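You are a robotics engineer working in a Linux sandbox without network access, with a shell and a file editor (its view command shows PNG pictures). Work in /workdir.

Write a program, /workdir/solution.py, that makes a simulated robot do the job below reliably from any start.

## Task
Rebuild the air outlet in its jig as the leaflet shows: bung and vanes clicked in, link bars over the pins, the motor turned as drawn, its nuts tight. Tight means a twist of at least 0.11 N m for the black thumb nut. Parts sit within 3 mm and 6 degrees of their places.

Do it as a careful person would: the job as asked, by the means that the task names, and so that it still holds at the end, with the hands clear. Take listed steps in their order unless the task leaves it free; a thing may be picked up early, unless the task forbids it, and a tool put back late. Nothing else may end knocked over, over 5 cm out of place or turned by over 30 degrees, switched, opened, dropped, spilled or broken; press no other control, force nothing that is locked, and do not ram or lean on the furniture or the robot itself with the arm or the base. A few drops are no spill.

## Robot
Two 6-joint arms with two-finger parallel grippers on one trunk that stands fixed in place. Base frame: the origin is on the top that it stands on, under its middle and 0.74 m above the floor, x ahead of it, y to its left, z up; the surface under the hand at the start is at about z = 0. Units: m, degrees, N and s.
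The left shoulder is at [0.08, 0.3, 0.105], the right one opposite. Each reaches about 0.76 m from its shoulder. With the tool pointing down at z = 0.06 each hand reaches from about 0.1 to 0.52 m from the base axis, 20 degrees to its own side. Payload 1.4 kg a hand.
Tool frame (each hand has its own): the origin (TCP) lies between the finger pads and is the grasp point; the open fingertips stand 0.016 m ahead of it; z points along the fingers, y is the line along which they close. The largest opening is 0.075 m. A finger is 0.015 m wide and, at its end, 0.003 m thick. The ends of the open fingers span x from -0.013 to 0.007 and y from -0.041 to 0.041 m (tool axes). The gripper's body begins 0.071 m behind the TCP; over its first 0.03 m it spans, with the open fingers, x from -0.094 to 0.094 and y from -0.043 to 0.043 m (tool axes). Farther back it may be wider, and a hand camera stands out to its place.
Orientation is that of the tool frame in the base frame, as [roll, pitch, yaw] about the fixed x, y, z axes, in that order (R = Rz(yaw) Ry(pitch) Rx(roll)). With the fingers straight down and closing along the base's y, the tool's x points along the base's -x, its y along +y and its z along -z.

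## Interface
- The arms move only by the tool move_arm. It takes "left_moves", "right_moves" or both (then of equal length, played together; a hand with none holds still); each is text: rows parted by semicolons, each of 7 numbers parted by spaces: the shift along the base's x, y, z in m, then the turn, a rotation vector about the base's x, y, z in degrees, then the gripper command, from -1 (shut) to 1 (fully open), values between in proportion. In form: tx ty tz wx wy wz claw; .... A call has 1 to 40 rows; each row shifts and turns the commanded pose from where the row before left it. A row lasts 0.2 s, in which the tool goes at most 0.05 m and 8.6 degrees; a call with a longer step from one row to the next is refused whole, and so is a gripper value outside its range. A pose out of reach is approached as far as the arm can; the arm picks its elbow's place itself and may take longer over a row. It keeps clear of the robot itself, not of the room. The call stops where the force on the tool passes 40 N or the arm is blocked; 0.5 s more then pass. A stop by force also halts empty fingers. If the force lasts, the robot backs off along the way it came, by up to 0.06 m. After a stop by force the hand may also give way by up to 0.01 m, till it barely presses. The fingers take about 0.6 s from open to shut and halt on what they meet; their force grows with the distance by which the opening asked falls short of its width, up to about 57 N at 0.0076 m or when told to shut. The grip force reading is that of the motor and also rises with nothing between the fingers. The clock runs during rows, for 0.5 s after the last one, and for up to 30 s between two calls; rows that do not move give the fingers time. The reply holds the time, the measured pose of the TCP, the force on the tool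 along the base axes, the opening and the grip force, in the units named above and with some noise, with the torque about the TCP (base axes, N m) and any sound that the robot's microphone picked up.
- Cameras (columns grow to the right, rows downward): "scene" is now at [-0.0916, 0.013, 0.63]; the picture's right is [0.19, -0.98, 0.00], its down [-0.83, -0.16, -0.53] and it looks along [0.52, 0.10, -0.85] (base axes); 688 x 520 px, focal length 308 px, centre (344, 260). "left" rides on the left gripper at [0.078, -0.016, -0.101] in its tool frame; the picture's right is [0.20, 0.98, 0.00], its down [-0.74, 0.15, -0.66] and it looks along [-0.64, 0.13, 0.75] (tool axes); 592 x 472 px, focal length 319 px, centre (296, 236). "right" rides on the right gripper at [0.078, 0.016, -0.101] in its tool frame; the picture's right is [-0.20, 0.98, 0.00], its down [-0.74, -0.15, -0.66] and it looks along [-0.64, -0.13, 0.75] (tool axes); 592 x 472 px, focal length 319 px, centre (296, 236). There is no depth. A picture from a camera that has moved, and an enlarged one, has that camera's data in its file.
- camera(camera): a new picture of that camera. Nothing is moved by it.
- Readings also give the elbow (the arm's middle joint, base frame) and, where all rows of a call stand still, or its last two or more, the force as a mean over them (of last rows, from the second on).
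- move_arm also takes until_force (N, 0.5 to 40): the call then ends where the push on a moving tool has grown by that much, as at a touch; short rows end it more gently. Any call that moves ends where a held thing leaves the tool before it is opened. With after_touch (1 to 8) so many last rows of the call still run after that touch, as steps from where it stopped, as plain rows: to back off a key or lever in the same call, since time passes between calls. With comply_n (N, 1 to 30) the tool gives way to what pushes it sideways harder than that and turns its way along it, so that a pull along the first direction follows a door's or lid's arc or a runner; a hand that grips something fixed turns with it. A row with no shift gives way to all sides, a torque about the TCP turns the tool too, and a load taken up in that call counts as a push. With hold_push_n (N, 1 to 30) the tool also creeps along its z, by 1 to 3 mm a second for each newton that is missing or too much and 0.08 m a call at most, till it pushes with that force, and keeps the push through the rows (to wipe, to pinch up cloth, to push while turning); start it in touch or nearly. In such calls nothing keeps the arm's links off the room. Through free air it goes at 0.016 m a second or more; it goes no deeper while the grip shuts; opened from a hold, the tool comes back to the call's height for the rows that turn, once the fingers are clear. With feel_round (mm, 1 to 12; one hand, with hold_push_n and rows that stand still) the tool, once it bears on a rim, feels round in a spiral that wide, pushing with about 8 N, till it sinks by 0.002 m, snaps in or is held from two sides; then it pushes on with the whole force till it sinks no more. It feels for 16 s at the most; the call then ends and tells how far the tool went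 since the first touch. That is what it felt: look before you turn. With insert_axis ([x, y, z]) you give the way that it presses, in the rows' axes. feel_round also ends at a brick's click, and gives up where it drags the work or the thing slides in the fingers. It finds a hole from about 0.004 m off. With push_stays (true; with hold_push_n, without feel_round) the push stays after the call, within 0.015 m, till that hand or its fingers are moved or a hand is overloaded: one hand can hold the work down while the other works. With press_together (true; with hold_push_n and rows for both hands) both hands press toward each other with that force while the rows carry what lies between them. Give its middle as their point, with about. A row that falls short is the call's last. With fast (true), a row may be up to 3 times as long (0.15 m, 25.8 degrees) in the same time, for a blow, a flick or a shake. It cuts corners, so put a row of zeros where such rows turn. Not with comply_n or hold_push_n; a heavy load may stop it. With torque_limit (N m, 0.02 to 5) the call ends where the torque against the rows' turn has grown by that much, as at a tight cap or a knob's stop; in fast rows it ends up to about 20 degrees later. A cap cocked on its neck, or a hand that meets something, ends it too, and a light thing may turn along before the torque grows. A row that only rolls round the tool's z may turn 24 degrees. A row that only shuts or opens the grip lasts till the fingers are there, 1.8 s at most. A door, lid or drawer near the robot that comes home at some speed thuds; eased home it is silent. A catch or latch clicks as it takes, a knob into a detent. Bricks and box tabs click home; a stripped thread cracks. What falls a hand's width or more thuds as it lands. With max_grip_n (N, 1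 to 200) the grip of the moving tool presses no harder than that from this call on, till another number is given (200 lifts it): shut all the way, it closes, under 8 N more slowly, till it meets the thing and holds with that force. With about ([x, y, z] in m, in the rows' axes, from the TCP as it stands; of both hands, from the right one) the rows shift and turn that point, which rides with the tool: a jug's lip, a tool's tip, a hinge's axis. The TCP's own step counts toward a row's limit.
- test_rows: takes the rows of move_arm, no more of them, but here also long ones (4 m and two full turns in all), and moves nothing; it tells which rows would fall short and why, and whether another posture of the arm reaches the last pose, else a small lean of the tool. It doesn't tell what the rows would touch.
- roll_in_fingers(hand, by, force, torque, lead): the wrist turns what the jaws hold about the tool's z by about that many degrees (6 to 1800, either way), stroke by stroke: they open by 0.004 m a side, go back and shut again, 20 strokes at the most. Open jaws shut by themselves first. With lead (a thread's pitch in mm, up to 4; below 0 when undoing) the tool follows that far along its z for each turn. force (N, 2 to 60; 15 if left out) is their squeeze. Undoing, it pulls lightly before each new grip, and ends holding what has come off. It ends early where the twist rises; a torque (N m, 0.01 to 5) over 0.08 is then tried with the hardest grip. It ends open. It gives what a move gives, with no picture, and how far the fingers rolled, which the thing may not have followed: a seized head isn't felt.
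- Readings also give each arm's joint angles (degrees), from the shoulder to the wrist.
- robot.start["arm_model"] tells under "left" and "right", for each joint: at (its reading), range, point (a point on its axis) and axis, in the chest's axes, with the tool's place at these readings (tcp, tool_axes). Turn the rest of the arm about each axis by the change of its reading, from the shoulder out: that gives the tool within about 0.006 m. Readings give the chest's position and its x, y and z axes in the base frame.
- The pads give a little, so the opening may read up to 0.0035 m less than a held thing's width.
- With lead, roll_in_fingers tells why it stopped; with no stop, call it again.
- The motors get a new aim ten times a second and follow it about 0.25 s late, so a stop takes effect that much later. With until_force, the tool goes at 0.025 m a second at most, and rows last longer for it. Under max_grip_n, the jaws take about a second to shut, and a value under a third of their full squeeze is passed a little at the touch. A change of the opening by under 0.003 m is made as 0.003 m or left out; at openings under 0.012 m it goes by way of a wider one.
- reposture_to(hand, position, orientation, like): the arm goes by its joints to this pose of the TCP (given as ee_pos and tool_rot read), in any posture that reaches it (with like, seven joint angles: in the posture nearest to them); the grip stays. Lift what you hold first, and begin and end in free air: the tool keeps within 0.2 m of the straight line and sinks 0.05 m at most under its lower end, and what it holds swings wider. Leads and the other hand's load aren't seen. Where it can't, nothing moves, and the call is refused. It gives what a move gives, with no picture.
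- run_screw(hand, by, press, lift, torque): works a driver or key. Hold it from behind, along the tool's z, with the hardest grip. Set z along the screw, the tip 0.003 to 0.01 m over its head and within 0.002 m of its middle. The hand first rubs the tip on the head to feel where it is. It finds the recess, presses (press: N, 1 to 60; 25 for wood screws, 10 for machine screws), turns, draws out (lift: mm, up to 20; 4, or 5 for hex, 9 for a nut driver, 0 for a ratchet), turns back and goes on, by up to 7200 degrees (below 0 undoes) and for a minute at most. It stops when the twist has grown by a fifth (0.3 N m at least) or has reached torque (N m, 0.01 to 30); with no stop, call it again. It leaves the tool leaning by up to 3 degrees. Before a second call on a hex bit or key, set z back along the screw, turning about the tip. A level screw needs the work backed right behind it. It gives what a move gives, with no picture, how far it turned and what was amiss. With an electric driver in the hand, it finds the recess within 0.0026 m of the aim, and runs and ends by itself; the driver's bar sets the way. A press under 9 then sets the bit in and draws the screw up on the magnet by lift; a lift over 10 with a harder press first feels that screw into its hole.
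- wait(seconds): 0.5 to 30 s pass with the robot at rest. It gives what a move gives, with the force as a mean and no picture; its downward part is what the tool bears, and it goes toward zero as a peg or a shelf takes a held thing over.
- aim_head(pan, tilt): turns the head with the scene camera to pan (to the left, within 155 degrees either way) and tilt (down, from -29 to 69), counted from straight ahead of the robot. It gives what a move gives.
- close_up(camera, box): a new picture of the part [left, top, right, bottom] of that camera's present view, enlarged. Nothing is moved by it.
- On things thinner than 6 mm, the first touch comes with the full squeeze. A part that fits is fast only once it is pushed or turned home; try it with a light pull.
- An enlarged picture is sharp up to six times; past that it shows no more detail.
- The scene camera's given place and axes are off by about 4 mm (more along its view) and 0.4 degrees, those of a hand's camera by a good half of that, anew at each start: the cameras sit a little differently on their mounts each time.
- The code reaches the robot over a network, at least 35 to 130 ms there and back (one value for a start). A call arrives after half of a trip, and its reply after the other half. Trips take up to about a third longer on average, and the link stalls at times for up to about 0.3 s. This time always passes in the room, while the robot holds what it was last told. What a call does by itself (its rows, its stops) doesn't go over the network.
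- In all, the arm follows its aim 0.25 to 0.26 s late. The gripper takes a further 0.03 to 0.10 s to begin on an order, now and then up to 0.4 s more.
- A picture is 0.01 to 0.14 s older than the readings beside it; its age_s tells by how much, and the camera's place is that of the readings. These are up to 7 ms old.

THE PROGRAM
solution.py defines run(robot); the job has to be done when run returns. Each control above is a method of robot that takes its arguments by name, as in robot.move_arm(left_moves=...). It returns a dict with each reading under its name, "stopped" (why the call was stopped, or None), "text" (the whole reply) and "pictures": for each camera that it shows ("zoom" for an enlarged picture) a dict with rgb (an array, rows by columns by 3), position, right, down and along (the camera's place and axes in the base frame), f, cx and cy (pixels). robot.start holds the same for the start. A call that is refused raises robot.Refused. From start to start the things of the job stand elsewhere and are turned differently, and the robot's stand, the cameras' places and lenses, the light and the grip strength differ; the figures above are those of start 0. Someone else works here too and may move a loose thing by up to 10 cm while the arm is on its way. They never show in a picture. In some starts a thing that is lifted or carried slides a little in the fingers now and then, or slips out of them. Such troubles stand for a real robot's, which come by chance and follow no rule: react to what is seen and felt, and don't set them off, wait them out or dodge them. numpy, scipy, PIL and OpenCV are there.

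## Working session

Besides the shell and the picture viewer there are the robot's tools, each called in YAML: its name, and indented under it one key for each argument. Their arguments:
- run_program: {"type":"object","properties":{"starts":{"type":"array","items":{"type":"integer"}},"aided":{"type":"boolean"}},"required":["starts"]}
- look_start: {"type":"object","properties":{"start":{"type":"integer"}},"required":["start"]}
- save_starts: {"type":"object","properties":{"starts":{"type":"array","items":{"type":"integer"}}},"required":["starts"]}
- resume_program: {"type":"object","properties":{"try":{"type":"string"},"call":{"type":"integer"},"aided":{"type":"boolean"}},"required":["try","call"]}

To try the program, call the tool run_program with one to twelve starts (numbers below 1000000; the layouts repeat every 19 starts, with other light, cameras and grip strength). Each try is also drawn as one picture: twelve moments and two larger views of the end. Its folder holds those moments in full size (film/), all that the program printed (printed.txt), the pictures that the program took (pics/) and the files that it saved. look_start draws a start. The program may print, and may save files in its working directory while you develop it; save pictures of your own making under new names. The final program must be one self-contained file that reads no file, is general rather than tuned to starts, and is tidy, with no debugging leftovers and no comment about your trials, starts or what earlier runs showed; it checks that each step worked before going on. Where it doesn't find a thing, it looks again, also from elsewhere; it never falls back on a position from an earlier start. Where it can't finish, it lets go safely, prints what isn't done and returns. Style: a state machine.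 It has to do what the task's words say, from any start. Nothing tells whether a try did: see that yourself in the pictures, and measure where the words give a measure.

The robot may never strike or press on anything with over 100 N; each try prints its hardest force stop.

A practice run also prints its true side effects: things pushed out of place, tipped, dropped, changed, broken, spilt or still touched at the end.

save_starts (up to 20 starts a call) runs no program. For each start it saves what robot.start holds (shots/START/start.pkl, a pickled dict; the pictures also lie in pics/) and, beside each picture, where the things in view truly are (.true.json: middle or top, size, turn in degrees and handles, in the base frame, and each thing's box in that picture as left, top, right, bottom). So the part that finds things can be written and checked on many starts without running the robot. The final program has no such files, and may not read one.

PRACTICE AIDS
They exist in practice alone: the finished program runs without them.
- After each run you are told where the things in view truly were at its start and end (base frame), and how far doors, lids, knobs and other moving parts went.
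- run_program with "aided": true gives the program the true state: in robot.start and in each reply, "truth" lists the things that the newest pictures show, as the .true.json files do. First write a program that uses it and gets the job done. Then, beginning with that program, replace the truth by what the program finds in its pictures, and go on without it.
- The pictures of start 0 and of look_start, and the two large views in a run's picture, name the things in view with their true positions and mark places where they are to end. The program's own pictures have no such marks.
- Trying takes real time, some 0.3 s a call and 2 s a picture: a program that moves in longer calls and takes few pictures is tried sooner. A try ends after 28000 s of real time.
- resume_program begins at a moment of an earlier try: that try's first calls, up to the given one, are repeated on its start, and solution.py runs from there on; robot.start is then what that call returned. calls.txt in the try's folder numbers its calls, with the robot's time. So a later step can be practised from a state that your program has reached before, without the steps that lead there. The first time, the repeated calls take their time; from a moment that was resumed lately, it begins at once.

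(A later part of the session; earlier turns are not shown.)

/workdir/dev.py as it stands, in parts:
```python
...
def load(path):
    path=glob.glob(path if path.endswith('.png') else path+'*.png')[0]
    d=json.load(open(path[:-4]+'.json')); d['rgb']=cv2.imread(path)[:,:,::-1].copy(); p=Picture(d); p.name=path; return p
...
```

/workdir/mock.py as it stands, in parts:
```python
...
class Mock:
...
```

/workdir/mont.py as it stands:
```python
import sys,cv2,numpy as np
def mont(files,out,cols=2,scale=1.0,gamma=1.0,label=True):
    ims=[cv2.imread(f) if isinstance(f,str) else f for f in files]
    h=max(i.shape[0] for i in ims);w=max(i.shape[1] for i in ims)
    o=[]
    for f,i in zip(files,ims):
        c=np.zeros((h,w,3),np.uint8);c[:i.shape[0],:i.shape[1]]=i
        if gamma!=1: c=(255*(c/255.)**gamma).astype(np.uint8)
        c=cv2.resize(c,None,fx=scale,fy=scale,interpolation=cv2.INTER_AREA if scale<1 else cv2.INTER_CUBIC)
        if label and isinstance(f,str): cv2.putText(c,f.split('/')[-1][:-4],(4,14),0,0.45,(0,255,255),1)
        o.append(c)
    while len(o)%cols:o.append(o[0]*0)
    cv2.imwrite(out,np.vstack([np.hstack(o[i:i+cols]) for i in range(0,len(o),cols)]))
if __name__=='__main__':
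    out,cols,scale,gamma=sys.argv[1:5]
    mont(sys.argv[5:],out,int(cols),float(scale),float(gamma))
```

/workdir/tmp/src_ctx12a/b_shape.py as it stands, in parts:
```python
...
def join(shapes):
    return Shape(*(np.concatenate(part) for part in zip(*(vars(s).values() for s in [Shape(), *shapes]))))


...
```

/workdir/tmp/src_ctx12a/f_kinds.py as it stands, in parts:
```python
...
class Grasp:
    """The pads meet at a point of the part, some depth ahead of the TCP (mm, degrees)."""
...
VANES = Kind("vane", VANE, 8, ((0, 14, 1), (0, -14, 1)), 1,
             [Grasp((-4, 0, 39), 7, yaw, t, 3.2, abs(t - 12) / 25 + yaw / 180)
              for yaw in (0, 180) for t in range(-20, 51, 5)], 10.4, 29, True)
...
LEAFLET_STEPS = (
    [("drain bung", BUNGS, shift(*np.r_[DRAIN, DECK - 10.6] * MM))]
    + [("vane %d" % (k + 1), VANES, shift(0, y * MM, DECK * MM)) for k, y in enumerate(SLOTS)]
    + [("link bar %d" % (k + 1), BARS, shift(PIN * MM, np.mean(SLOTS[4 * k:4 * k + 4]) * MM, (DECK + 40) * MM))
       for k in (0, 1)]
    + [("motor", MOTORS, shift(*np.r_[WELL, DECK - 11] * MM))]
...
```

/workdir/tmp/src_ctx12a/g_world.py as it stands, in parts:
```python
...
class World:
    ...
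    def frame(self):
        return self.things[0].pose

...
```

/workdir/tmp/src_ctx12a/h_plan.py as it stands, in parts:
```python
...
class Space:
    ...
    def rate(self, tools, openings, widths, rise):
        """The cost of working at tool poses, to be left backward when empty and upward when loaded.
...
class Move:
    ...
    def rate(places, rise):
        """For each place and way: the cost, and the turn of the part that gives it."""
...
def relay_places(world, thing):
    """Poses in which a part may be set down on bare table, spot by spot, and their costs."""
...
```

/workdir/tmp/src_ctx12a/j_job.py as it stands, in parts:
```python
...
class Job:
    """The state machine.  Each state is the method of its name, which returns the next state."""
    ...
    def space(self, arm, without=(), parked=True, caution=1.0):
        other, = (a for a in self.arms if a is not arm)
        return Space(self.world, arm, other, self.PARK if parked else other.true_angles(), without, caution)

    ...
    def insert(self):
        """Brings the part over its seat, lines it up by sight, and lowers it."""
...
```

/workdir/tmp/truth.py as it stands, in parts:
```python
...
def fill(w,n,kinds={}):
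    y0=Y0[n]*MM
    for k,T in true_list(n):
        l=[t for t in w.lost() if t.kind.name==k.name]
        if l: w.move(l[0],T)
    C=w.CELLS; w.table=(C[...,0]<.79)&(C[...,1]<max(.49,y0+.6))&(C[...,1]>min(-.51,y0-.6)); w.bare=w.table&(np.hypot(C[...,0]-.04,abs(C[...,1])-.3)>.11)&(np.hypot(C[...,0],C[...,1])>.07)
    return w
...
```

```bash
cd /workdir && cat dry.py mock.py dev.py exp/dbg.py exp/snap.py snap.py tmp/refr.py | cut -c1-200; ls exp
```

```text
"""whole job on the kinematic mock, perception replaced by truth"""
import sys; sys.path.insert(0,'tmp')
import dev; from truth import *
from mock import Mock
import time
def desc(m,T):
    z=T[:3,2]; return '%s(%d,%d l%d)'%(m.arm.side[0],*(T[:2,3]*1000),np.degrees(np.arccos(-z[2])))
class M(Mock):
    def reply(s):
        r=Mock.reply(s); j=getattr(s,'job',None)
        for h in s.c:
            if s.g[h]==-1 and j: r[h+'_finger_gap']=(j.move.grasp.width-.001) if not j.step.thing.fitted or j.hold else .017
            r[h+'_wrist_torque']=[0,0,(.05+.4*(len(j.step.twists)>1))*(1 if s.g[h]==-1 else -1) if j else 0]
        r['heard']='snap' if j and j.hold and j.hold.placed()[2,3]<j.move.put[2,3]+.0002 else None
        return r
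    def move_arm(s,**k):
        s.calls+=1; r=Mock.move_arm(s,**k)
        return r
for n in map(int,sys.argv[1:]):
    r=M(n); r.calls=0; j=r.job=Job(r); fill(j.world,n); out=['%d:'%n]
    j.steps=[s for k,s in enumerate(j.steps) if sum(t.kind is s.kind for t in j.steps[:k])<len(j.world.known(s.kind))]
    Scout.take_bearings=lambda *a:True; Scout.survey=lambda s,e:True; Scout.check=lambda s,e,t,*a,**k:(t.fitted and a[1]==1 and setattr(t,'pose',j.move.put)) or True; Job.look_at_load=lambda *a:True; 
    j.search=lambda f,m:True
    pick=j.pick
    def p():
        m=j.move; th=j.step.thing
        if th.kind is VANES: out.append('v%s%d c%.1f'%(m.arm.side[0],np.degrees(np.arccos(-m.grasp.pose[2,2])),m.cost))
        else: out.append('| %s %s>%s c%.1f'%(th.kind.name[:2],desc(m,th.pose@m.grasp.pose),desc(m,m.put@m.grasp.pose)[1:],m.cost))
        return pick()
    j.pick=p; t0=time.time(); j.run(); print(' '.join(out),'t%.0f sim%.0f calls %d'%(time.time()-t0,r.t,r.calls))
"""python3 mock.py start : runs solution.py on a kinematic stand-in (start pictures only)"""
import sys,pickle,runpy,numpy as np
from scipy.spatial.transform import Rotation as Ro
import dev as D
class Mock:
    class Refused(Exception): pass
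    def __init__(s,n):
        s.start=pickle.load(open('/workdir/shots/%d/start.pkl'%n,'rb')); s.c={h:D.Chain(s.start,h) for h in('left','right')}
        s.q={h:np.radians(s.start[h+'_joint angles'])[D.Chain.USED] for h in s.c}; s.home={h:c.tool(s.q[h]) for h,c in s.c.items()}; s.aim=dict(s.home); s.g={h:1. for h in s.c}; s.t=0
    def reply(s):
        r=dict(stopped=None,text='',time_s=s.t,pictures={})
        for h,c in s.c.items():
            T=c.tool(s.q[h]); r[h+'_ee_pos']=T[:3,3].round(4); r[h+'_tool_rot']=Ro.from_matrix(T[:3,:3]).as_euler('xyz',degrees=True).round(1)
            r[h+'_joint angles']=list(np.insert(np.degrees(s.q[h]),2,0).round(1)); r[h+'_finger_gap']=(s.g[h]+1)*.0375; r[h+'_ft_force']=[0,0,0]; r[h+'_finger_force']=0; r[h+'_wrist_torque']=[0,0,0]
        return r
    def step(s,h):
        c,ok=s.c[h].solve(s.aim[h])
        if ok<-1e-3: print('MOCK unreachable',h,s.aim[h][:3,3])
        s.q[h]=np.clip(s.q[h],c-D.Arm.BAND*1.1,c+D.Arm.BAND*1.1)
    def move_arm(s,**k):
        for h in s.c:
            rows=k.get(h+'_moves')
            if not rows: continue
            rows=np.array([r.split() for r in rows.split(';')],float); assert len(rows)<=40
            for r in rows:
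                assert np.linalg.norm(r[:3])<=.05 and np.linalg.norm(r[3:6])<=8.6,r
                s.aim[h]=D.pose(s.aim[h][:3,3]+r[:3],D.rot(np.radians(r[3:6]))@s.aim[h][:3,:3]); s.g[h]=r[6]; s.step(h); s.t+=.2
        return s.reply()
    def reposture_to(s,hand,position,orientation,like=None):
        s.aim[hand]=D.pose(position,Ro.from_euler('xyz',orientation,degrees=True).as_matrix()); s.step(hand); return s.reply()
    def camera(s,camera):
        p=dict(s.start['pictures'][camera])
        if camera in s.c:
            T=s.c[camera].tool(s.q[camera])@D.inv(s.home[camera])@D.Picture(p).pose
            p.update(position=T[:3,3],right=T[:3,0],down=T[:3,1],along=T[:3,2])
        return dict(pictures={camera:p})
    def close_up(s,camera,box): return dict(pictures={'zoom':s.camera(camera)['pictures'][camera]})
    def __getattr__(s,n): return lambda **k:s.reply()
if __name__=='__main__':
    import os; os.chdir('/workdir/tmp'); runpy.run_path('/workdir/solution.py')['run'](Mock(int(sys.argv[1])))
import glob,json,pickle,os
import numpy as np, cv2
np.set_printoptions(precision=2,suppress=True,linewidth=180)
for _f in sorted(glob.glob('/workdir/src/*.py')): exec(compile(open(_f).read(),_f,'exec'),globals())
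from mont import mont
def load(path):
    path=glob.glob(path if path.endswith('.png') else path+'*.png')[0]
    d=json.load(open(path[:-4]+'.json')); d['rgb']=cv2.imread(path)[:,:,::-1].copy(); p=Picture(d); p.name=path; return p
def canvas(pic,k=1,gamma=0.7):
    im=(255*(pic.rgb[:,:,::-1]/255.)**gamma).astype(np.uint8)
    return cv2.resize(im,None,fx=k,fy=k,interpolation=cv2.INTER_CUBIC) if k!=1 else np.ascontiguousarray(im)
def draw(im,pic,shape,placed,obst=None,k=1,col=(0,255,0),step=4):
    o=Outline(shape,placed,pic,obst,step=step,most=3000)
    for p,b in zip(o.pixels,o.border):
        q=np.round((p+0.5)*k-0.5).astype(int)
        if 0<=q[0]<im.shape[1] and 0<=q[1]<im.shape[0]: im[q[1]:q[1]+(2 if k>1.5 else 1),q[0]:q[0]+(2 if k>1.5 else 1)]=col if b else (0,200,255)
    return im
def onplane(pic,px,z,T=None):
    T=pic.pose if T is None else T
    d=pic.ray(px)@T[:3,:3].T
    return T[:3,3]+d*((z-T[2,3])/d[...,2])[...,None]
def grid(pic,box,k,gamma=0.6,every=20):
    x0,y0,x1,y1=box
    im=canvas(pic,1,gamma)[y0:y1,x0:x1]; im=cv2.resize(im,None,fx=k,fy=k,interpolation=cv2.INTER_CUBIC)
    for x in range(-(-x0//every)*every,x1,every):
        X=int((x-x0+0.5)*k); cv2.putText(im,str(x),(X-10,10),0,0.35,(0,255,255),1)
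        for y in range(-(-y0//every)*every,y1,every):
            Y=int((y-y0+0.5)*k); cv2.drawMarker(im,(X,Y),(0,255,255),0,5)
    for y in range(-(-y0//every)*every,y1,every): cv2.putText(im,str(y),(0,int((y-y0+0.5)*k)+4),0,0.35,(0,255,255),1)
    return im
def shapefit(fn,par,sig,groups,reach=(6,4,3,3),verbose=True):
    """groups: list of dict(pics=[..],pose=cam-from-object,doubt=..,obst=..)"""
    names=[k for k in par if sig.get(k,sig.get('*',1))>0]; p0=dict(par); par=dict(par); n=len(names)
    S=np.array([sig.get(k,sig.get('*',1)) for k in names])
    for g in groups: g.setdefault('prior',g['pose'].copy())
    for span in reach:
        cache={}
        rows=[];offs=[];strs=[]
        N=n+6*len(groups)
        for gi,g in enumerate(groups):
            a=g.get('arg',())
            if a not in cache:
                sh=fn(par,*a); cache[a]=sh,[(fn({**par,k:par[k]+0.01},*a).ends-sh.ends)/0.01 for k in names]
            sh,d=cache[a]
            for pic in g['pics']:
                o=Outline(sh,g['pose'],pic,g.get('obst'),step=5,most=900)
                if len(o.edge)<4: continue
                p=apply(g['pose'],o.points)
                pull=np.c_[o.across,-np.sum(o.across*p[:,:2],1)/p[:,2]]*pic.f/p[:,2:]@g['pose'][:3,:3]
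                A=np.zeros((len(p),N)); A[:,n+6*gi:n+6*gi+6]=np.c_[pull,np.cross(o.points,pull)]
                for j,dd in enumerate(d):
                    A[:,j]=np.sum(pull*(dd[o.edge,0]*(1-o.share[:,None])+dd[o.edge,1]*o.share[:,None]),1)
                w,s=o.search(pic,span); rows.append(A);offs.append(w);strs.append(s)
        A,offs,strs=map(np.concatenate,(rows,offs,strs))
        stiff=np.linalg.inv(__import__("scipy.linalg").linalg.block_diag(np.diag(S**2.),*[g["doubt"] for g in groups]))
        away=np.r_[[par[k]-p0[k] for k in names],np.concatenate([as_six(inv(g['prior'])@g['pose']) for g in groups])]
        move=np.zeros(N)
        for width in np.geomspace(0.6*span,max(0.7,0.15*span),10):
            miss=offs-(A@move)[:,None]; w=strs*np.exp(-0.5*(miss/width)**2); w/=w.sum(1,keepdims=True)+0.25
            tot=w.sum(1)/(2+width**2); info=A.T@(A*tot[:,None])+stiff
            move=np.linalg.solve(info,A.T@((w*offs).sum(1)/(2+width**2))-stiff@away)
        for j,k in enumerate(names): par[k]+=move[j]
        for gi,g in enumerate(groups): g['pose']=g['pose']@offset(move[n+6*gi:n+6*gi+6])
    sd=np.sqrt(np.diag(np.linalg.inv(info)))
    if verbose:
        print('rms',np.sqrt((w*miss**2).sum()/w.sum()).round(2),'inl',w.sum(1).mean().round(2),' '.join('%s=%.2f(%.2f)'%(k,par[k],s) for k,s in zip(names,sd)))
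    return par
def coarse(shape,pic,guess,obst=None,reach=40,turns=(0,)):
    """image shift search -> camera rotation"""
    g=cv2.GaussianBlur(pic.rgb.astype(np.float32),(0,0),1.5)
    gx=cv2.Sobel(g,-1,1,0)/8;gy=cv2.Sobel(g,-1,0,1)/8
    best=None
    for t in turns:
        T=turn(EZ,t*DEG)@guess
        o=Outline(shape,T,pic,obst,step=5,most=300)
        d=np.stack(np.meshgrid(np.arange(-reach,reach+1,2),np.arange(-reach,reach+1,2)),-1).reshape(-1,2)
        P=o.pixels[:,None]+d[None]
        v=np.abs(pic.sample(P,gx)*o.across[:,None,:1]+pic.sample(P,gy)*o.across[:,None,1:]).max(2)
        sc=(v/(v+3)).mean(0); i=sc.argmax()
        if best is None or sc[i]>best[0]:
            c=o.pixels.mean(0); a,b=unit(pic.ray(c)),unit(pic.ray(c+d[i]))
            best=(sc[i],pose(rotation=rot(np.cross(a,b)))@T)
    return best[1]
def robust(sh,p,T,doubt,reach=60,turns=(-4,-2,0,2,4),scales=(0.94,1,1.06),obst=None):
    best=None
    for s in scales:
        G=T.copy(); G[:3,3]*=s
        G=coarse(sh,p,G,obst,reach=reach,turns=turns)
        f=fit_shape(sh,[p],G,doubt,obst,reach=(14,10,6,4,3))
        if best is None or f.support>best.support: best=f
    return best
def crop(im,pic,T,half=130,k=1,P=(0,0,0)):
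    c=((pic.project(apply(T,np.array(P)*MM))+.5)*k).astype(int); im=cv2.copyMakeBorder(im,400,400,400,400,0); c+=400
    return im[c[1]-half:c[1]+half,c[0]-half:c[0]+half]
_PM={}
def pic(run,d):
    """picture of a dump entry (or call number) of a run"""
    if run not in _PM:
        calls=[int(l.split()[0]) for l in open('/workdir/runs/%s/calls.txt'%run) if l.split()[-1] in('camera','close_up')]
        fs=sorted((f for f in glob.glob('/workdir/runs/%s/pics/*.png'%run) if not os.path.basename(f).startswith('000')),key=lambda f:int(os.path.basename(f).split('_')[0]))
        _PM[run]=dict(zip(calls,fs))
    if not isinstance(d,dict): return load(_PM[run][d])
    p=load(_PM[run][d['call']]); p.pose=d['pose']; p.tints-=np.float32(d['cast']); return p
def dump(run): return pickle.load(open('/workdir/runs/%s/dump.pkl'%run,'rb'))
# ---- development hooks (never part of the final program)
import pickle,time,sys
np.set_printoptions(precision=1,suppress=True,linewidth=200)
LOGF=open('log.txt','w'); T0=time.time(); DUMP=[]; NOTE=[0]; JOB=[None]; SAVE=[True]
def L(*a):
    j=JOB[0]; print('%4d'%CALLS[0],*a,file=LOGF,flush=True)
def six(T): return as_six(T)*np.r_[[1000]*3,[1/DEG]*3]
def note(tag,pic,*items):
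    im=np.ascontiguousarray((255*(pic.rgb[:,:,::-1]/255.)**.6).astype(np.uint8))
    for sh,T in items:
        o=Outline(sh,T,pic,step=4,most=3000)
        for p,b in zip(np.round(o.pixels).astype(int),o.border): im[p[1],p[0]]=(0,0,255) if b else (0,255,255)
    NOTE[0]+=1; cv2.putText(im,'%d c%d %s'%(NOTE[0],CALLS[0],tag),(4,14),0,.5,(0,255,255),1); cv2.imwrite('n%03d.jpg'%NOTE[0],im,[1,88]); return 'n%03d'%NOTE[0]
CALLS=[0]; LIMIT=[2700]; SKIP=[True]; SNAP=[None]
class Cut(Exception): pass
class Counted:
    def __init__(s,r): s.r=r; s.start=r.start; s.Refused=r.Refused
    def __getattr__(s,n):
        def f(**k):
            if time.time()-T0>LIMIT[0] or CALLS[0]>1800: raise Cut()
            r=getattr(s.r,n)(**k); CALLS[0]+=1
            if r.get('heard') or r.get('stopped'): L('   !!',r.get('heard'),r.get('stopped'))
            return r
        return f
_look=Eye.look
def look(s,*a,**k):
    p=_look(s,*a,**k); p.call=CALLS[0]; p.eye=s; return p
Eye.look=look
_locate=locate
def locate(model,picture,guess,doubt,obstacles=None,tries=1000):
    f=_locate(model,picture,guess,doubt,obstacles,tries); who=sys._getframe(1).f_code.co_name
    LAST.append((model,picture,guess,f)); return f
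LAST=[]; STATE=[None]
_fit=Scout.fit
def fit(s,picture,thing,guesses,doubts,expected):
    LAST.clear(); r=_fit(s,picture,thing,guesses,doubts,expected); m,p,g,f=max(LAST,key=lambda x:x[3].merit); T=p.pose@f.pose
    L('   fit',thing.kind.name,'OK' if r is not None else 'NO','sup %.2f n%d col %.2f sh %.2f'%(f.support,f.count,f.colour,f.share),'at',apply(T,thing.kind.middle)*1000,'yaw %.0f up %.2f'%(yaw_of(T)/D
    DUMP.append(dict(what='fit',call=p.call,eye=p.eye.name,cast=p.eye.cast,pose=p.pose,kind=thing.kind.name,T=T,sup=f.support,n=f.count,col=f.colour,share=f.share,strayed=thing.strayed,state=STATE[0],
Scout.fit=fit
_fitf=fit_frame; LASTF=[None]
def fit_frame(*a):
    LASTF[0]=_fitf(*a); return LASTF[0]
_ff=Eye.find_frame
def ff(s,picture,model,frame,obstacles=None):
    t=s.arm.tool(); ok=_ff(s,picture,model,frame,obstacles); f=LASTF[0]; u=s.arm.tool()
    L('   frame',ok,'%.2f n%d m%.2f'%(f.support,f.count,f.merit),'tcp moved',(u[:3,3]-t[:3,3])*1000,rotvec(u@inv(t))/DEG,note('frame',picture,(model.shape,f.pose)) if not ok or f.support<.85 else '');
Eye.find_frame=ff
_nt=World.note_table
def nt(s,p):
    _nt(s,p); DUMP.append(dict(what='survey',call=p.call,eye=p.eye.name,cast=p.eye.cast,pose=p.pose,covered=np.packbits(p.covered))); L('  survey',p.eye.name,p.pose[:3,3]*1000,'walls',np.array(s.walls
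World.note_table=nt
_lal=Job.look_at_load
def lal(s,*d):
    h=s.hold; H=h.pose; LAST.clear(); r=_lal(s,*d); fs=[x for x in LAST if x[0] is h.thing.kind.model]; p=fs[0][1]
    L('   held',' '.join('%.2f/%.2f'%(x[3].support,x[3].colour) for x in fs),'shift',(h.placed()[:3,3]-(h.arm.tool()@H)[:3,3])*1000,rotvec(inv(H)@h.pose)/DEG,note('held',p,(fs[0][0].shape,inv(s.eye.mo
    DUMP.append(dict(what='held',call=p.call,eye=p.eye.name,cast=p.eye.cast,pose=p.pose,kind=h.thing.kind.name,H0=H,H=h.pose,mount=s.eye.mount,gap=h.arm.gap,pads=h.grasp.pads,grasp=h.grasp.pose)); ret
Job.look_at_load=lal
def where(j):
    a=j.arm; r=a.reply; o='F%s gap %.1f'%(np.array(r[a.side+'_ft_force']),a.gap*1000)
    if j.hold and j.move: d=j.hold.placed()@inv(j.move.put); o='off %s %s '%((j.hold.placed()[:3,3]-j.move.put[:3,3])*1000,rotvec(d)/DEG)+o
    return o
for _n in ('steer','press'):
    def _w(f,n):
        def g(s,goal,*a,**k):
            f(s,goal,*a,**k); t=s.tool(); L('     ',n,('%.0f'%np.linalg.norm(a[0])) if n=='press' else (t[:3,3]-goal[:3,3])*1000,where(JOB[0]))
        return g
    setattr(Arm,_n,_w(getattr(Arm,_n),_n))
_follow=Arm.follow
def follow(s,path,rest=2,free=True,**k):
    q0=s.q.copy(); b=s.true_angles(); lag=s.lag.copy(); a0=s.motors.solve(s.aim)[0]
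    _follow(s,path,rest,free,**k); DUMP.append(dict(what='follow',call=CALLS[0],side=s.side,q0=q0,begin=b,path=np.array(path),lag=lag,a0=a0,aim=s.motors.solve(s.aim)[0],q=s.q.copy(),true=s.true_angles
Arm.follow=follow
_swing=Job.swing
def swing(s,a,b,*r,**k):
    try: _swing(s,a,b,*r,**k)
    finally:
        t=s.arm.tool(); L('      swing %.0f>%.0f'%(a,b),'at %.0f'%(wrap(yaw_of(t)-yaw_of(s.nut_tools(0)))/DEG),'M',s.arm.torque*100,'off',(t-s.nut_tools(0))[:3,3]*1000,where(s))
Job.swing=swing
import io,zlib,base64,copy
class Pk(pickle.Pickler):
    def persistent_id(s,o):
        if isinstance(o,Counted): return ('robot',)
        if isinstance(o,Kind): return ('kind',o.name)
        if isinstance(o,Picture): return ('pic',o.f,o.centre,o.size,o.pose,o.covered)
        if isinstance(o,dict) and 'arm_model' in o: return ('start',o['arm_model'])
        if isinstance(o,dict) and 'pictures' in o: return ('reply',{k:v for k,v in o.items() if k!='pictures'})
        if isinstance(o,type) and globals().get(o.__name__) is o: return ('class',o.__name__)
def snapshot(j):
    b=io.BytesIO(); Pk(b,2).dump(j); open('snap%04d.z'%CALLS[0],'wb').write(zlib.compress(b.getvalue()))
def restore(data,robot):
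    class Un(pickle.Unpickler):
        def persistent_load(s,p):
            if p[0]=='robot': return robot
            if p[0]=='kind': return next(k for k in KINDS if k.name==p[1])
            if p[0]=='class': return globals()[p[1]]
            if p[0]=='start': return dict(arm_model=p[1])
            if p[0]=='reply': return p[1]
            o=Picture.__new__(Picture); o.f,o.centre,o.size,o.pose,o.covered=p[1:]; return o
    return Un(io.BytesIO(zlib.decompress(base64.b64decode(data)))).load()
_finish=Job.finish
def finish(s):
    if SKIP[0] and not s.step.done and s.world.frame is not None:
        print('SKIPPED',s.step.name); L('SKIPPED',s.step.name); s.let_go(); s.step.done=True; s.step.effort=s.step.setbacks=0; return State.CHOOSE
    return _finish(s)
Job.finish=finish
for _s in State:
    if _s is State.DONE: continue
    def _w(f,n):
        def g(s):
            JOB[0]=s; STATE[0]=n; L(s.step.name,n,'t%.0f real%.0f'%(s.arm.reply['time_s'],time.time()-T0),s.arm.side,where(s))
            if n=='choose':
                try: snapshot(s)
                except Exception as e: L('no snapshot',repr(e))
            try: r=f(s)
            except Exception as e: L('  SETBACK',repr(e)); raise
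            if n=='plan' and r in (State.PICK,State.INSERT,State.SET_DOWN):
                m=s.move; L('  move',m.arm.side,'final' if m.final else 'relay','cost %.1f'%m.cost,'to',m.put[:3,3]*1000,'lean %.0f>%.0f'%tuple(np.arccos(np.clip(-(T@m.grasp.pose)[2,2],-1,1))/DEG for 
            if n=='survey':
                for t in s.world.things:
                    if not t.board: L('WORLD',t.kind.name,None if t.pose is None else (t.middle*1000,round(yaw_of(t.pose)/DEG)))
                l=s.world.known(LEAFLETS)
                if l: cv2.imwrite('leaf.png',s.scene.look(apply(l[0].pose@LEAN,np.array([(0,210,0),(130,210,0),(0,0,0),(130,0,0)])*MM),6).rgb[:,:,::-1])
            return r
        return g
    setattr(Job,_s.name.lower(),_w(getattr(Job,_s.name.lower()),_s.name.lower()))
def run(robot):
    r=Counted(robot)
    try:
        if SNAP[0]:
            CALLS[0]=SNAP[0][0]; j=restore(SNAP[0][1],r); j.survey=lambda: State.CHOOSE
        else: j=Job(r)
        j.run()
    except Cut: print('CUT OFF in',j.step.name)
    finally: pickle.dump(DUMP,open('dump.pkl','wb'))
    print('calls',CALLS[0],'real %.0f'%(time.time()-T0))
SNAP[0]=(336,'eJzsfQdcVVt2N6JYsHexIHYsIFXAcg4KgooVFbEgUr0g7V6Kig1QqkhRsIAgSkdEKSIC3vtmrfQ2kylJZpJMJpNJJvkyX2aSmUn50r61z2378HxP33uOvje//Z/Ed+89Z5+z99prr/Vfa5+zyLENt7OxsYlJikpP19qEj6bPu1KjtaMKtLYHVudqR1
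"""python3 snap.py run call : exp/snap.py, which makes dbg.py resume from a snapshot"""
import sys,base64
d=base64.b64encode(open('/workdir/runs/%s/snap%04d.z'%(sys.argv[1],int(sys.argv[2])),'rb').read()).decode()
open('/workdir/exp/snap.py','w').write('SNAP[0]=(%d,%r)\n'%(int(sys.argv[2]),d))
"""replays the frame fits of runs from the snapshots with the current src; usage: refr.py out RUN..."""
import sys,re,io,zlib,base64; sys.path.insert(0,'/workdir')
from dev import *
import dev
G=vars(dev)
def restore(path):
    class Un(pickle.Unpickler):
        def find_class(s,m,n): return G[n] if n in G and isinstance(G[n],type) and not m.startswith(('numpy','scipy','builtins')) else super().find_class(m,n)
        def persistent_load(s,p):
            if p[0]=='robot': return None
            if p[0]=='kind': return next(k for k in KINDS if k.name==p[1])
            if p[0]=='class': return G[p[1]]
            if p[0]=='start': return dict(arm_model=p[1])
            if p[0]=='reply': return p[1]
            o=Picture.__new__(Picture); o.f,o.centre,o.size,o.pose,o.covered=p[1:]; return o
    return Un(io.BytesIO(zlib.decompress(open(path,'rb').read()))).load()
def cases(run,want=lambda *a:True):
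    D=dump(run); held={d['call']:d for d in D if d['what']=='held'}; fol=[d for d in D if d['what']=='follow']
    job=None; lines=open('runs/%s/log.txt'%run).read().split('\n'); done=0
    for i,l in enumerate(lines):
        m=re.match(r'\s*(\d+) (\S.*?) (\w+) t\d+ real\d+ (\w+)',l)
        if m:
            call,name,state,side=int(m.group(1)),m.group(2),m.group(3),m.group(4)
            if state=='choose' and os.path.exists('runs/%s/snap%04d.z'%(run,call)): job=restore('runs/%s/snap%04d.z'%(run,call)); done=call
        m=re.search(r'gap ([\d.]+)',l)
        if m: gap=float(m.group(1))*MM
        m=re.match(r'\s*(\d+)\s+frame (True|False) ([\d.]+) n(\d+)',l)
        if not m or job is None or state in('find',): continue
        c=int(m.group(1)); pic(run,c) ; f=dev._PM[run][c]; p=load(f)
        arm=min(job.arms,key=lambda a:a.side!=side); eye=job.eyes[arm]
        if state in('insert','reach_nut','set_down'):
            last=[d for d in fol if d['call']<=c][-1]; arm=next(a for a in job.arms if a.side==last['side']); eye=job.eyes[arm]
        for d in fol:
            if done<d['call']<=c: next(a for a in job.arms if a.side==d['side']).set_angles(d['q'])
        done=c
        if state=='reach_nut': gap=0.042
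        p.tints-=np.float32(eye.cast); arm.set_angles(arm.motors.solve(p.pose@inv(eye.told_mount))[0]); p.pose=eye.pose(); arm.gap=gap
        p.hide(fingers(gap).at(inv(eye.mount)))
        step=next(s for s in job.steps if s.name==name); thing=step.thing
        if thing is None:
            taken=[o.thing for o in job.steps]
            thing=step.thing=max((t for t in job.world.things if t.kind is step.kind and t not in taken),key=lambda t:-1 if t.pose is None else t.pose[1,3])
        without=[]
        if state in('insert','set_down'):
            without=[thing]
            if c in held: p.cover+=thing.kind.model.shape.mute().at(inv(eye.mount)@held[c]['H0'])
        else: thing.pose=job.world.frame@step.seat; thing.board=None
        yield run,c,name,state,l,job,eye,p,without
MOT=os.environ.get('MOT')=='1'
if __name__=='__main__':
    out=[]
    for run in sys.argv[2:]:
        for run,c,name,state,l,job,eye,p,without in cases(run):
            w=job.world
            for t in w.known(MOTORS): t.fast=name.startswith('nut') and MOT
            arm=eye.arm; cal=arm.calibration
            obst=w.shapes([w.things[0],*w.clicked_in(),*without],w.frame[:3,3],0.3).at(inv(p.pose)); model=w.model(w.things[0])
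            guess,slope=cal.expect(arm.q,eye.mount,w.frame); doubt=slope@cal.doubt@slope.T; wide=4*doubt+spread(2,2,2,1,1,1)
            def chi(f):
                a=as_six(inv(guess)@f.pose); return a@np.linalg.solve(doubt+f.covariance+spread(.05,.05,.05,.02,.02,.02),a)
            fits=[fit_shape(model.shape,[p],guess,wide,obst,(10,6,4,3))]
            if fits[0].support-.003*chi(fits[0])<0.8:
                for dd in (doubt+spread(2,2,2,.7,.7,.7),2*doubt):
                    o=locate(model,p,guess,dd,obst,2500); fits.append(fit_shape(model.shape,[p],o.pose,wide,obst,(4,3),guess))
            best=max(fits,key=lambda f:f.support-.002*chi(f)); t=arm.tool()
            ok=best.support-.002*chi(best)>=.6 and best.count>=80
            obs=dict(side=arm.side,q=arm.q.copy(),slack=cal.slack.copy(),mount=eye.mount,frame=w.frame,pose=best.pose,cov=best.covariance,model=cal.start['arm_model'])
            if ok: cal.observe(arm.q,eye.mount,w.frame,best)
            out.append(dict(obs=obs,run=run,call=c,name=name,state=state,line=l,fits=[(f.support,f.count,chi(f)) for f in fits],best=(best.support,best.count,chi(best)),moved=(arm.tool()-t)[:3,3]*1000
        print(run,len(out),flush=True)
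    pickle.dump(out,open(sys.argv[1],'wb'))
dbg.py
drift.py
e1.py
e2.py
e3.py
e4.py
e5.py
e6.py
far.py
feel.py
snap.py
surv.py
tr.py
tr2.py
x0.py
```

```bash
cd /workdir; python3 -c "
import pickle,numpy as np
s=pickle.load(open('shots/0/start.pkl','rb'))
print(s['arm_model']['left']['range'])"
```

```text
[[-148.0, 173.0], [-88.0, 118.0], [0.0, 0.0], [2.0, 175.0], [-88.0, 88.0], [2.0, 178.0], [-118.0, 118.0]]
```

```bash
cd /workdir && cat tmp/truth.py | cut -c1-220; cat > tmp/tilt45.py <<'EOF'
import sys; sys.path.insert(0,'tmp'); sys.path.insert(0,'.')
import dev; from truth import *
from mock import Mock
for n in (0,3,6,9):
    r=Mock(n); j=Job(r); fill(j.world,n); w=j.world
    vs=[t for t in w.things if t.kind is VANES]
    print('layout',n,w.frame[:3,3])
    for k in range(8):
        seat=w.frame@LEAFLET_STEPS[1+k][2]; th=vs[k]
        sp=[j.space(a,[th],caution=0.4) for a in j.arms]
        out=[]
        for s in sp:
          for roll in (90,-90):
            for yaw in (90,-90):
                ts=np.arange(-90,91,2)
                G=np.array([Grasp((-4,0,36),12,yaw,t,56,0,roll).pose for t in ts])
                c=s.rate(seat@G,0.066,0.056,0.022)
                ok=np.isfinite(c)
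                out.append('%s%+d%+d:%s'%(s.arm.side[0],roll//90,yaw//90,np.abs(ts[ok]).min() if ok.any() else None))
        print(k,' '.join(out))
        th.board=None; th.pose=seat; th.fast=True
    th=vs[7]; b,c=relay_places(w,th); P=np.concatenate(b)
    sp=[j.space(a,[th],caution=0.4) for a in j.arms]
    for s in sp:
        ts=np.arange(-60,61,2)
        G=np.array([Grasp((-4,0,36),14,90,t,56,0,-90).pose for t in ts])
        c=s.rate(P[:,None]@G,0.066,0.056,0.02); ok=np.isfinite(c).any(0); print(s.arm.side,ts[ok].min(),ts[ok].max())
EOF
python3 tmp/tilt45.py
```

```text
from dev import *
import re
def parse(line):
    return [(m[0].strip(),np.array(eval(m[1])),float(m[2])) for m in re.findall(r'([a-z ]+) middle (\[.*?\]), turned (\S+) degrees',line)]
def true_pose(name,c,yaw,tilt=0):
    c=np.array(c,float); y=yaw*DEG
    if name=='outlet frame': return FRAMES,flat_pose(c[0],c[1],0,y+np.pi/2)
    if name=='vane board': return RACKS,flat_pose(c[0],c[1],0,y+np.pi/2)
    if name=='link board': return RAIL_BOARDS,flat_pose(c[0],c[1],0,y+np.pi/2)
    if name=='motor board': return TRAYS,flat_pose(c[0],c[1],0,y+np.pi/2)
    if name=='link bar': return BARS,flat_pose(c[0],c[1],c[2]-.004,y+np.pi/2)
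    if name=='drain bung': return BUNGS,flat_pose(c[0],c[1],c[2]-.013,0)
    if name=='swing motor': return MOTORS,flat_pose(c[0],c[1],c[2]-.011,y+np.pi/2)@shift(0,.003,0)
    if name=='black thumb nut': return NUTS,flat_pose(*c,y)@turn(EY,-90*DEG)@shift(0,0,-.0115)
    if name=='air vane': return VANES,flat_pose(c[0],c[1],c[2]-.022,y+np.pi/2)@shift(.004,0,0)
    return None,None
Y0={0:55,1:-45,2:45,3:5,4:-195,5:105,6:5,7:5,8:5,9:5,10:105,11:-45,12:-95,13:-95,14:5,15:5,16:5,17:55,18:5}
X0={1:268,5:268,11:268,16:268}
LEAF={0:(567,-29,6),1:(503,91,0),2:(497,44,-1),3:(562,-99,-7),4:(560,-100,15),5:(493,143,-2),6:(529,-20,6),7:(538,-72,3),8:(559,-6,3),9:(558,143,-10),10:(558,186,-5),11:(487,-20,-2),12:(542,-151,6),13:(539,7,4),14:(543,-
def true_list(n):
    th={}
    for f in glob.glob('/workdir/shots/%d/pics/*.true.json'%n):
        for t in json.load(open(f))['things']: th[(t['name'],tuple(t['centre']))]=t
    L=[(FRAMES,flat_pose(X0.get(n,318)*MM,Y0[n]*MM,0,0)),(LEAFLETS,flat_pose(LEAF[n][0]*MM,LEAF[n][1]*MM,0,LEAF[n][2]*DEG))]
    vs=[]
    for t in th.values():
        k,T=true_pose(t['name'],t['centre'],t['yaw'])
        if k is VANES: vs.append(T)
        elif k in (TRAYS,BUNGS,MOTORS,NUTS,BARS): L.append((k,T))
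    while vs:
        g=[v for v in vs if abs(yaw_of(v)-yaw_of(vs[0]))<1e-3 and np.linalg.norm(v[:3,3]-vs[0][:3,3])<.13]; vs=[v for v in vs if not any(v is u for u in g)]
        L.append((RACKS,flat_pose(*np.mean([v[:2,3] for v in g],0),0,yaw_of(g[0]))))
    b=[T for k,T in L if k is BARS]
    if b: L.append((RAIL_BOARDS,flat_pose(*np.mean([v[:2,3] for v in b],0),0,yaw_of(b[0]))))
    return L
def fill(w,n,kinds={}):
    y0=Y0[n]*MM
    for k,T in true_list(n):
        l=[t for t in w.lost() if t.kind.name==k.name]
        if l: w.move(l[0],T)
    C=w.CELLS; w.table=(C[...,0]<.79)&(C[...,1]<max(.49,y0+.6))&(C[...,1]>min(-.51,y0-.6)); w.bare=w.table&(np.hypot(C[...,0]-.04,abs(C[...,1])-.3)>.11)&(np.hypot(C[...,0],C[...,1])>.07)
    return w
def true_world(n): return fill(World(),n)
class R:
    def __init__(s,n): s.start=pickle.load(open('/workdir/shots/%d/start.pkl'%n,'rb'))
layout 0 [0.32 0.06 0.  ]
0 l+1+1:70 l+1-1:62 l-1+1:32 l-1-1:36 r+1+1:34 r+1-1:None r-1+1:None r-1-1:None
1 l+1+1:80 l+1-1:68 l-1+1:48 l-1-1:26 r+1+1:34 r+1-1:None r-1+1:None r-1-1:None
2 l+1+1:90 l+1-1:74 l-1+1:48 l-1-1:34 r+1+1:34 r+1-1:None r-1+1:None r-1-1:None
3 l+1+1:None l+1-1:80 l-1+1:62 l-1-1:50 r+1+1:34 r+1-1:None r-1+1:None r-1-1:None
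4 l+1+1:None l+1-1:86 l-1+1:None l-1-1:56 r+1+1:38 r+1-1:None r-1+1:None r-1-1:None
5 l+1+1:None l+1-1:90 l-1+1:None l-1-1:56 r+1+1:38 r+1-1:None r-1+1:None r-1-1:None
6 l+1+1:None l+1-1:None l-1+1:None l-1-1:56 r+1+1:34 r+1-1:None r-1+1:88 r-1-1:None
7 l+1+1:None l+1-1:None l-1+1:None l-1-1:52 r+1+1:28 r+1-1:38 r-1+1:84 r-1-1:None
left -40 20
right -40 20
layout 3 [0.32 0.01 0.  ]
0 l+1+1:82 l+1-1:70 l-1+1:32 l-1-1:28 r+1+1:34 r+1-1:None r-1+1:None r-1-1:None
1 l+1+1:None l+1-1:76 l-1+1:48 l-1-1:26 r+1+1:34 r+1-1:None r-1+1:None r-1-1:None
2 l+1+1:None l+1-1:80 l-1+1:48 l-1-1:34 r+1+1:34 r+1-1:None r-1+1:None r-1-1:None
3 l+1+1:None l+1-1:86 l-1+1:None l-1-1:50 r+1+1:34 r+1-1:None r-1+1:None r-1-1:None
4 l+1+1:None l+1-1:None l-1+1:None l-1-1:56 r+1+1:38 r+1-1:None r-1+1:None r-1-1:None
5 l+1+1:None l+1-1:None l-1+1:None l-1-1:56 r+1+1:38 r+1-1:None r-1+1:88 r-1-1:None
6 l+1+1:None l+1-1:None l-1+1:None l-1-1:56 r+1+1:34 r+1-1:44 r-1+1:82 r-1-1:None
7 l+1+1:None l+1-1:None l-1+1:None l-1-1:52 r+1+1:28 r+1-1:38 r-1+1:78 r-1-1:None
left -40 20
right -40 20
layout 6 [0.32 0.01 0.  ]
0 l+1+1:82 l+1-1:70 l-1+1:32 l-1-1:28 r+1+1:34 r+1-1:None r-1+1:None r-1-1:None
1 l+1+1:None l+1-1:76 l-1+1:48 l-1-1:26 r+1+1:34 r+1-1:None r-1+1:None r-1-1:None
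2 l+1+1:None l+1-1:80 l-1+1:48 l-1-1:34 r+1+1:34 r+1-1:None r-1+1:None r-1-1:None
3 l+1+1:None l+1-1:86 l-1+1:None l-1-1:50 r+1+1:34 r+1-1:None r-1+1:None r-1-1:None
4 l+1+1:None l+1-1:None l-1+1:None l-1-1:56 r+1+1:38 r+1-1:None r-1+1:None r-1-1:None
5 l+1+1:None l+1-1:None l-1+1:None l-1-1:56 r+1+1:38 r+1-1:None r-1+1:88 r-1-1:None
6 l+1+1:None l+1-1:None l-1+1:None l-1-1:56 r+1+1:34 r+1-1:44 r-1+1:82 r-1-1:None
7 l+1+1:None l+1-1:None l-1+1:None l-1-1:52 r+1+1:28 r+1-1:38 r-1+1:78 r-1-1:None
left -40 20
right -40 20
layout 9 [0.32 0.01 0.  ]
0 l+1+1:82 l+1-1:70 l-1+1:32 l-1-1:26 r+1+1:34 r+1-1:None r-1+1:None r-1-1:None
1 l+1+1:None l+1-1:76 l-1+1:48 l-1-1:26 r+1+1:34 r+1-1:None r-1+1:None r-1-1:None
2 l+1+1:None l+1-1:80 l-1+1:48 l-1-1:34 r+1+1:34 r+1-1:None r-1+1:None r-1-1:None
3 l+1+1:None l+1-1:86 l-1+1:None l-1-1:50 r+1+1:34 r+1-1:None r-1+1:None r-1-1:None
4 l+1+1:None l+1-1:None l-1+1:None l-1-1:56 r+1+1:38 r+1-1:None r-1+1:None r-1-1:None
5 l+1+1:None l+1-1:None l-1+1:None l-1-1:56 r+1+1:38 r+1-1:None r-1+1:88 r-1-1:None
6 l+1+1:None l+1-1:None l-1+1:None l-1-1:56 r+1+1:34 r+1-1:44 r-1+1:82 r-1-1:None
7 l+1+1:None l+1-1:None l-1+1:None l-1-1:52 r+1+1:28 r+1-1:38 r-1+1:78 r-1-1:None
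left -40 20
right -40 20
```

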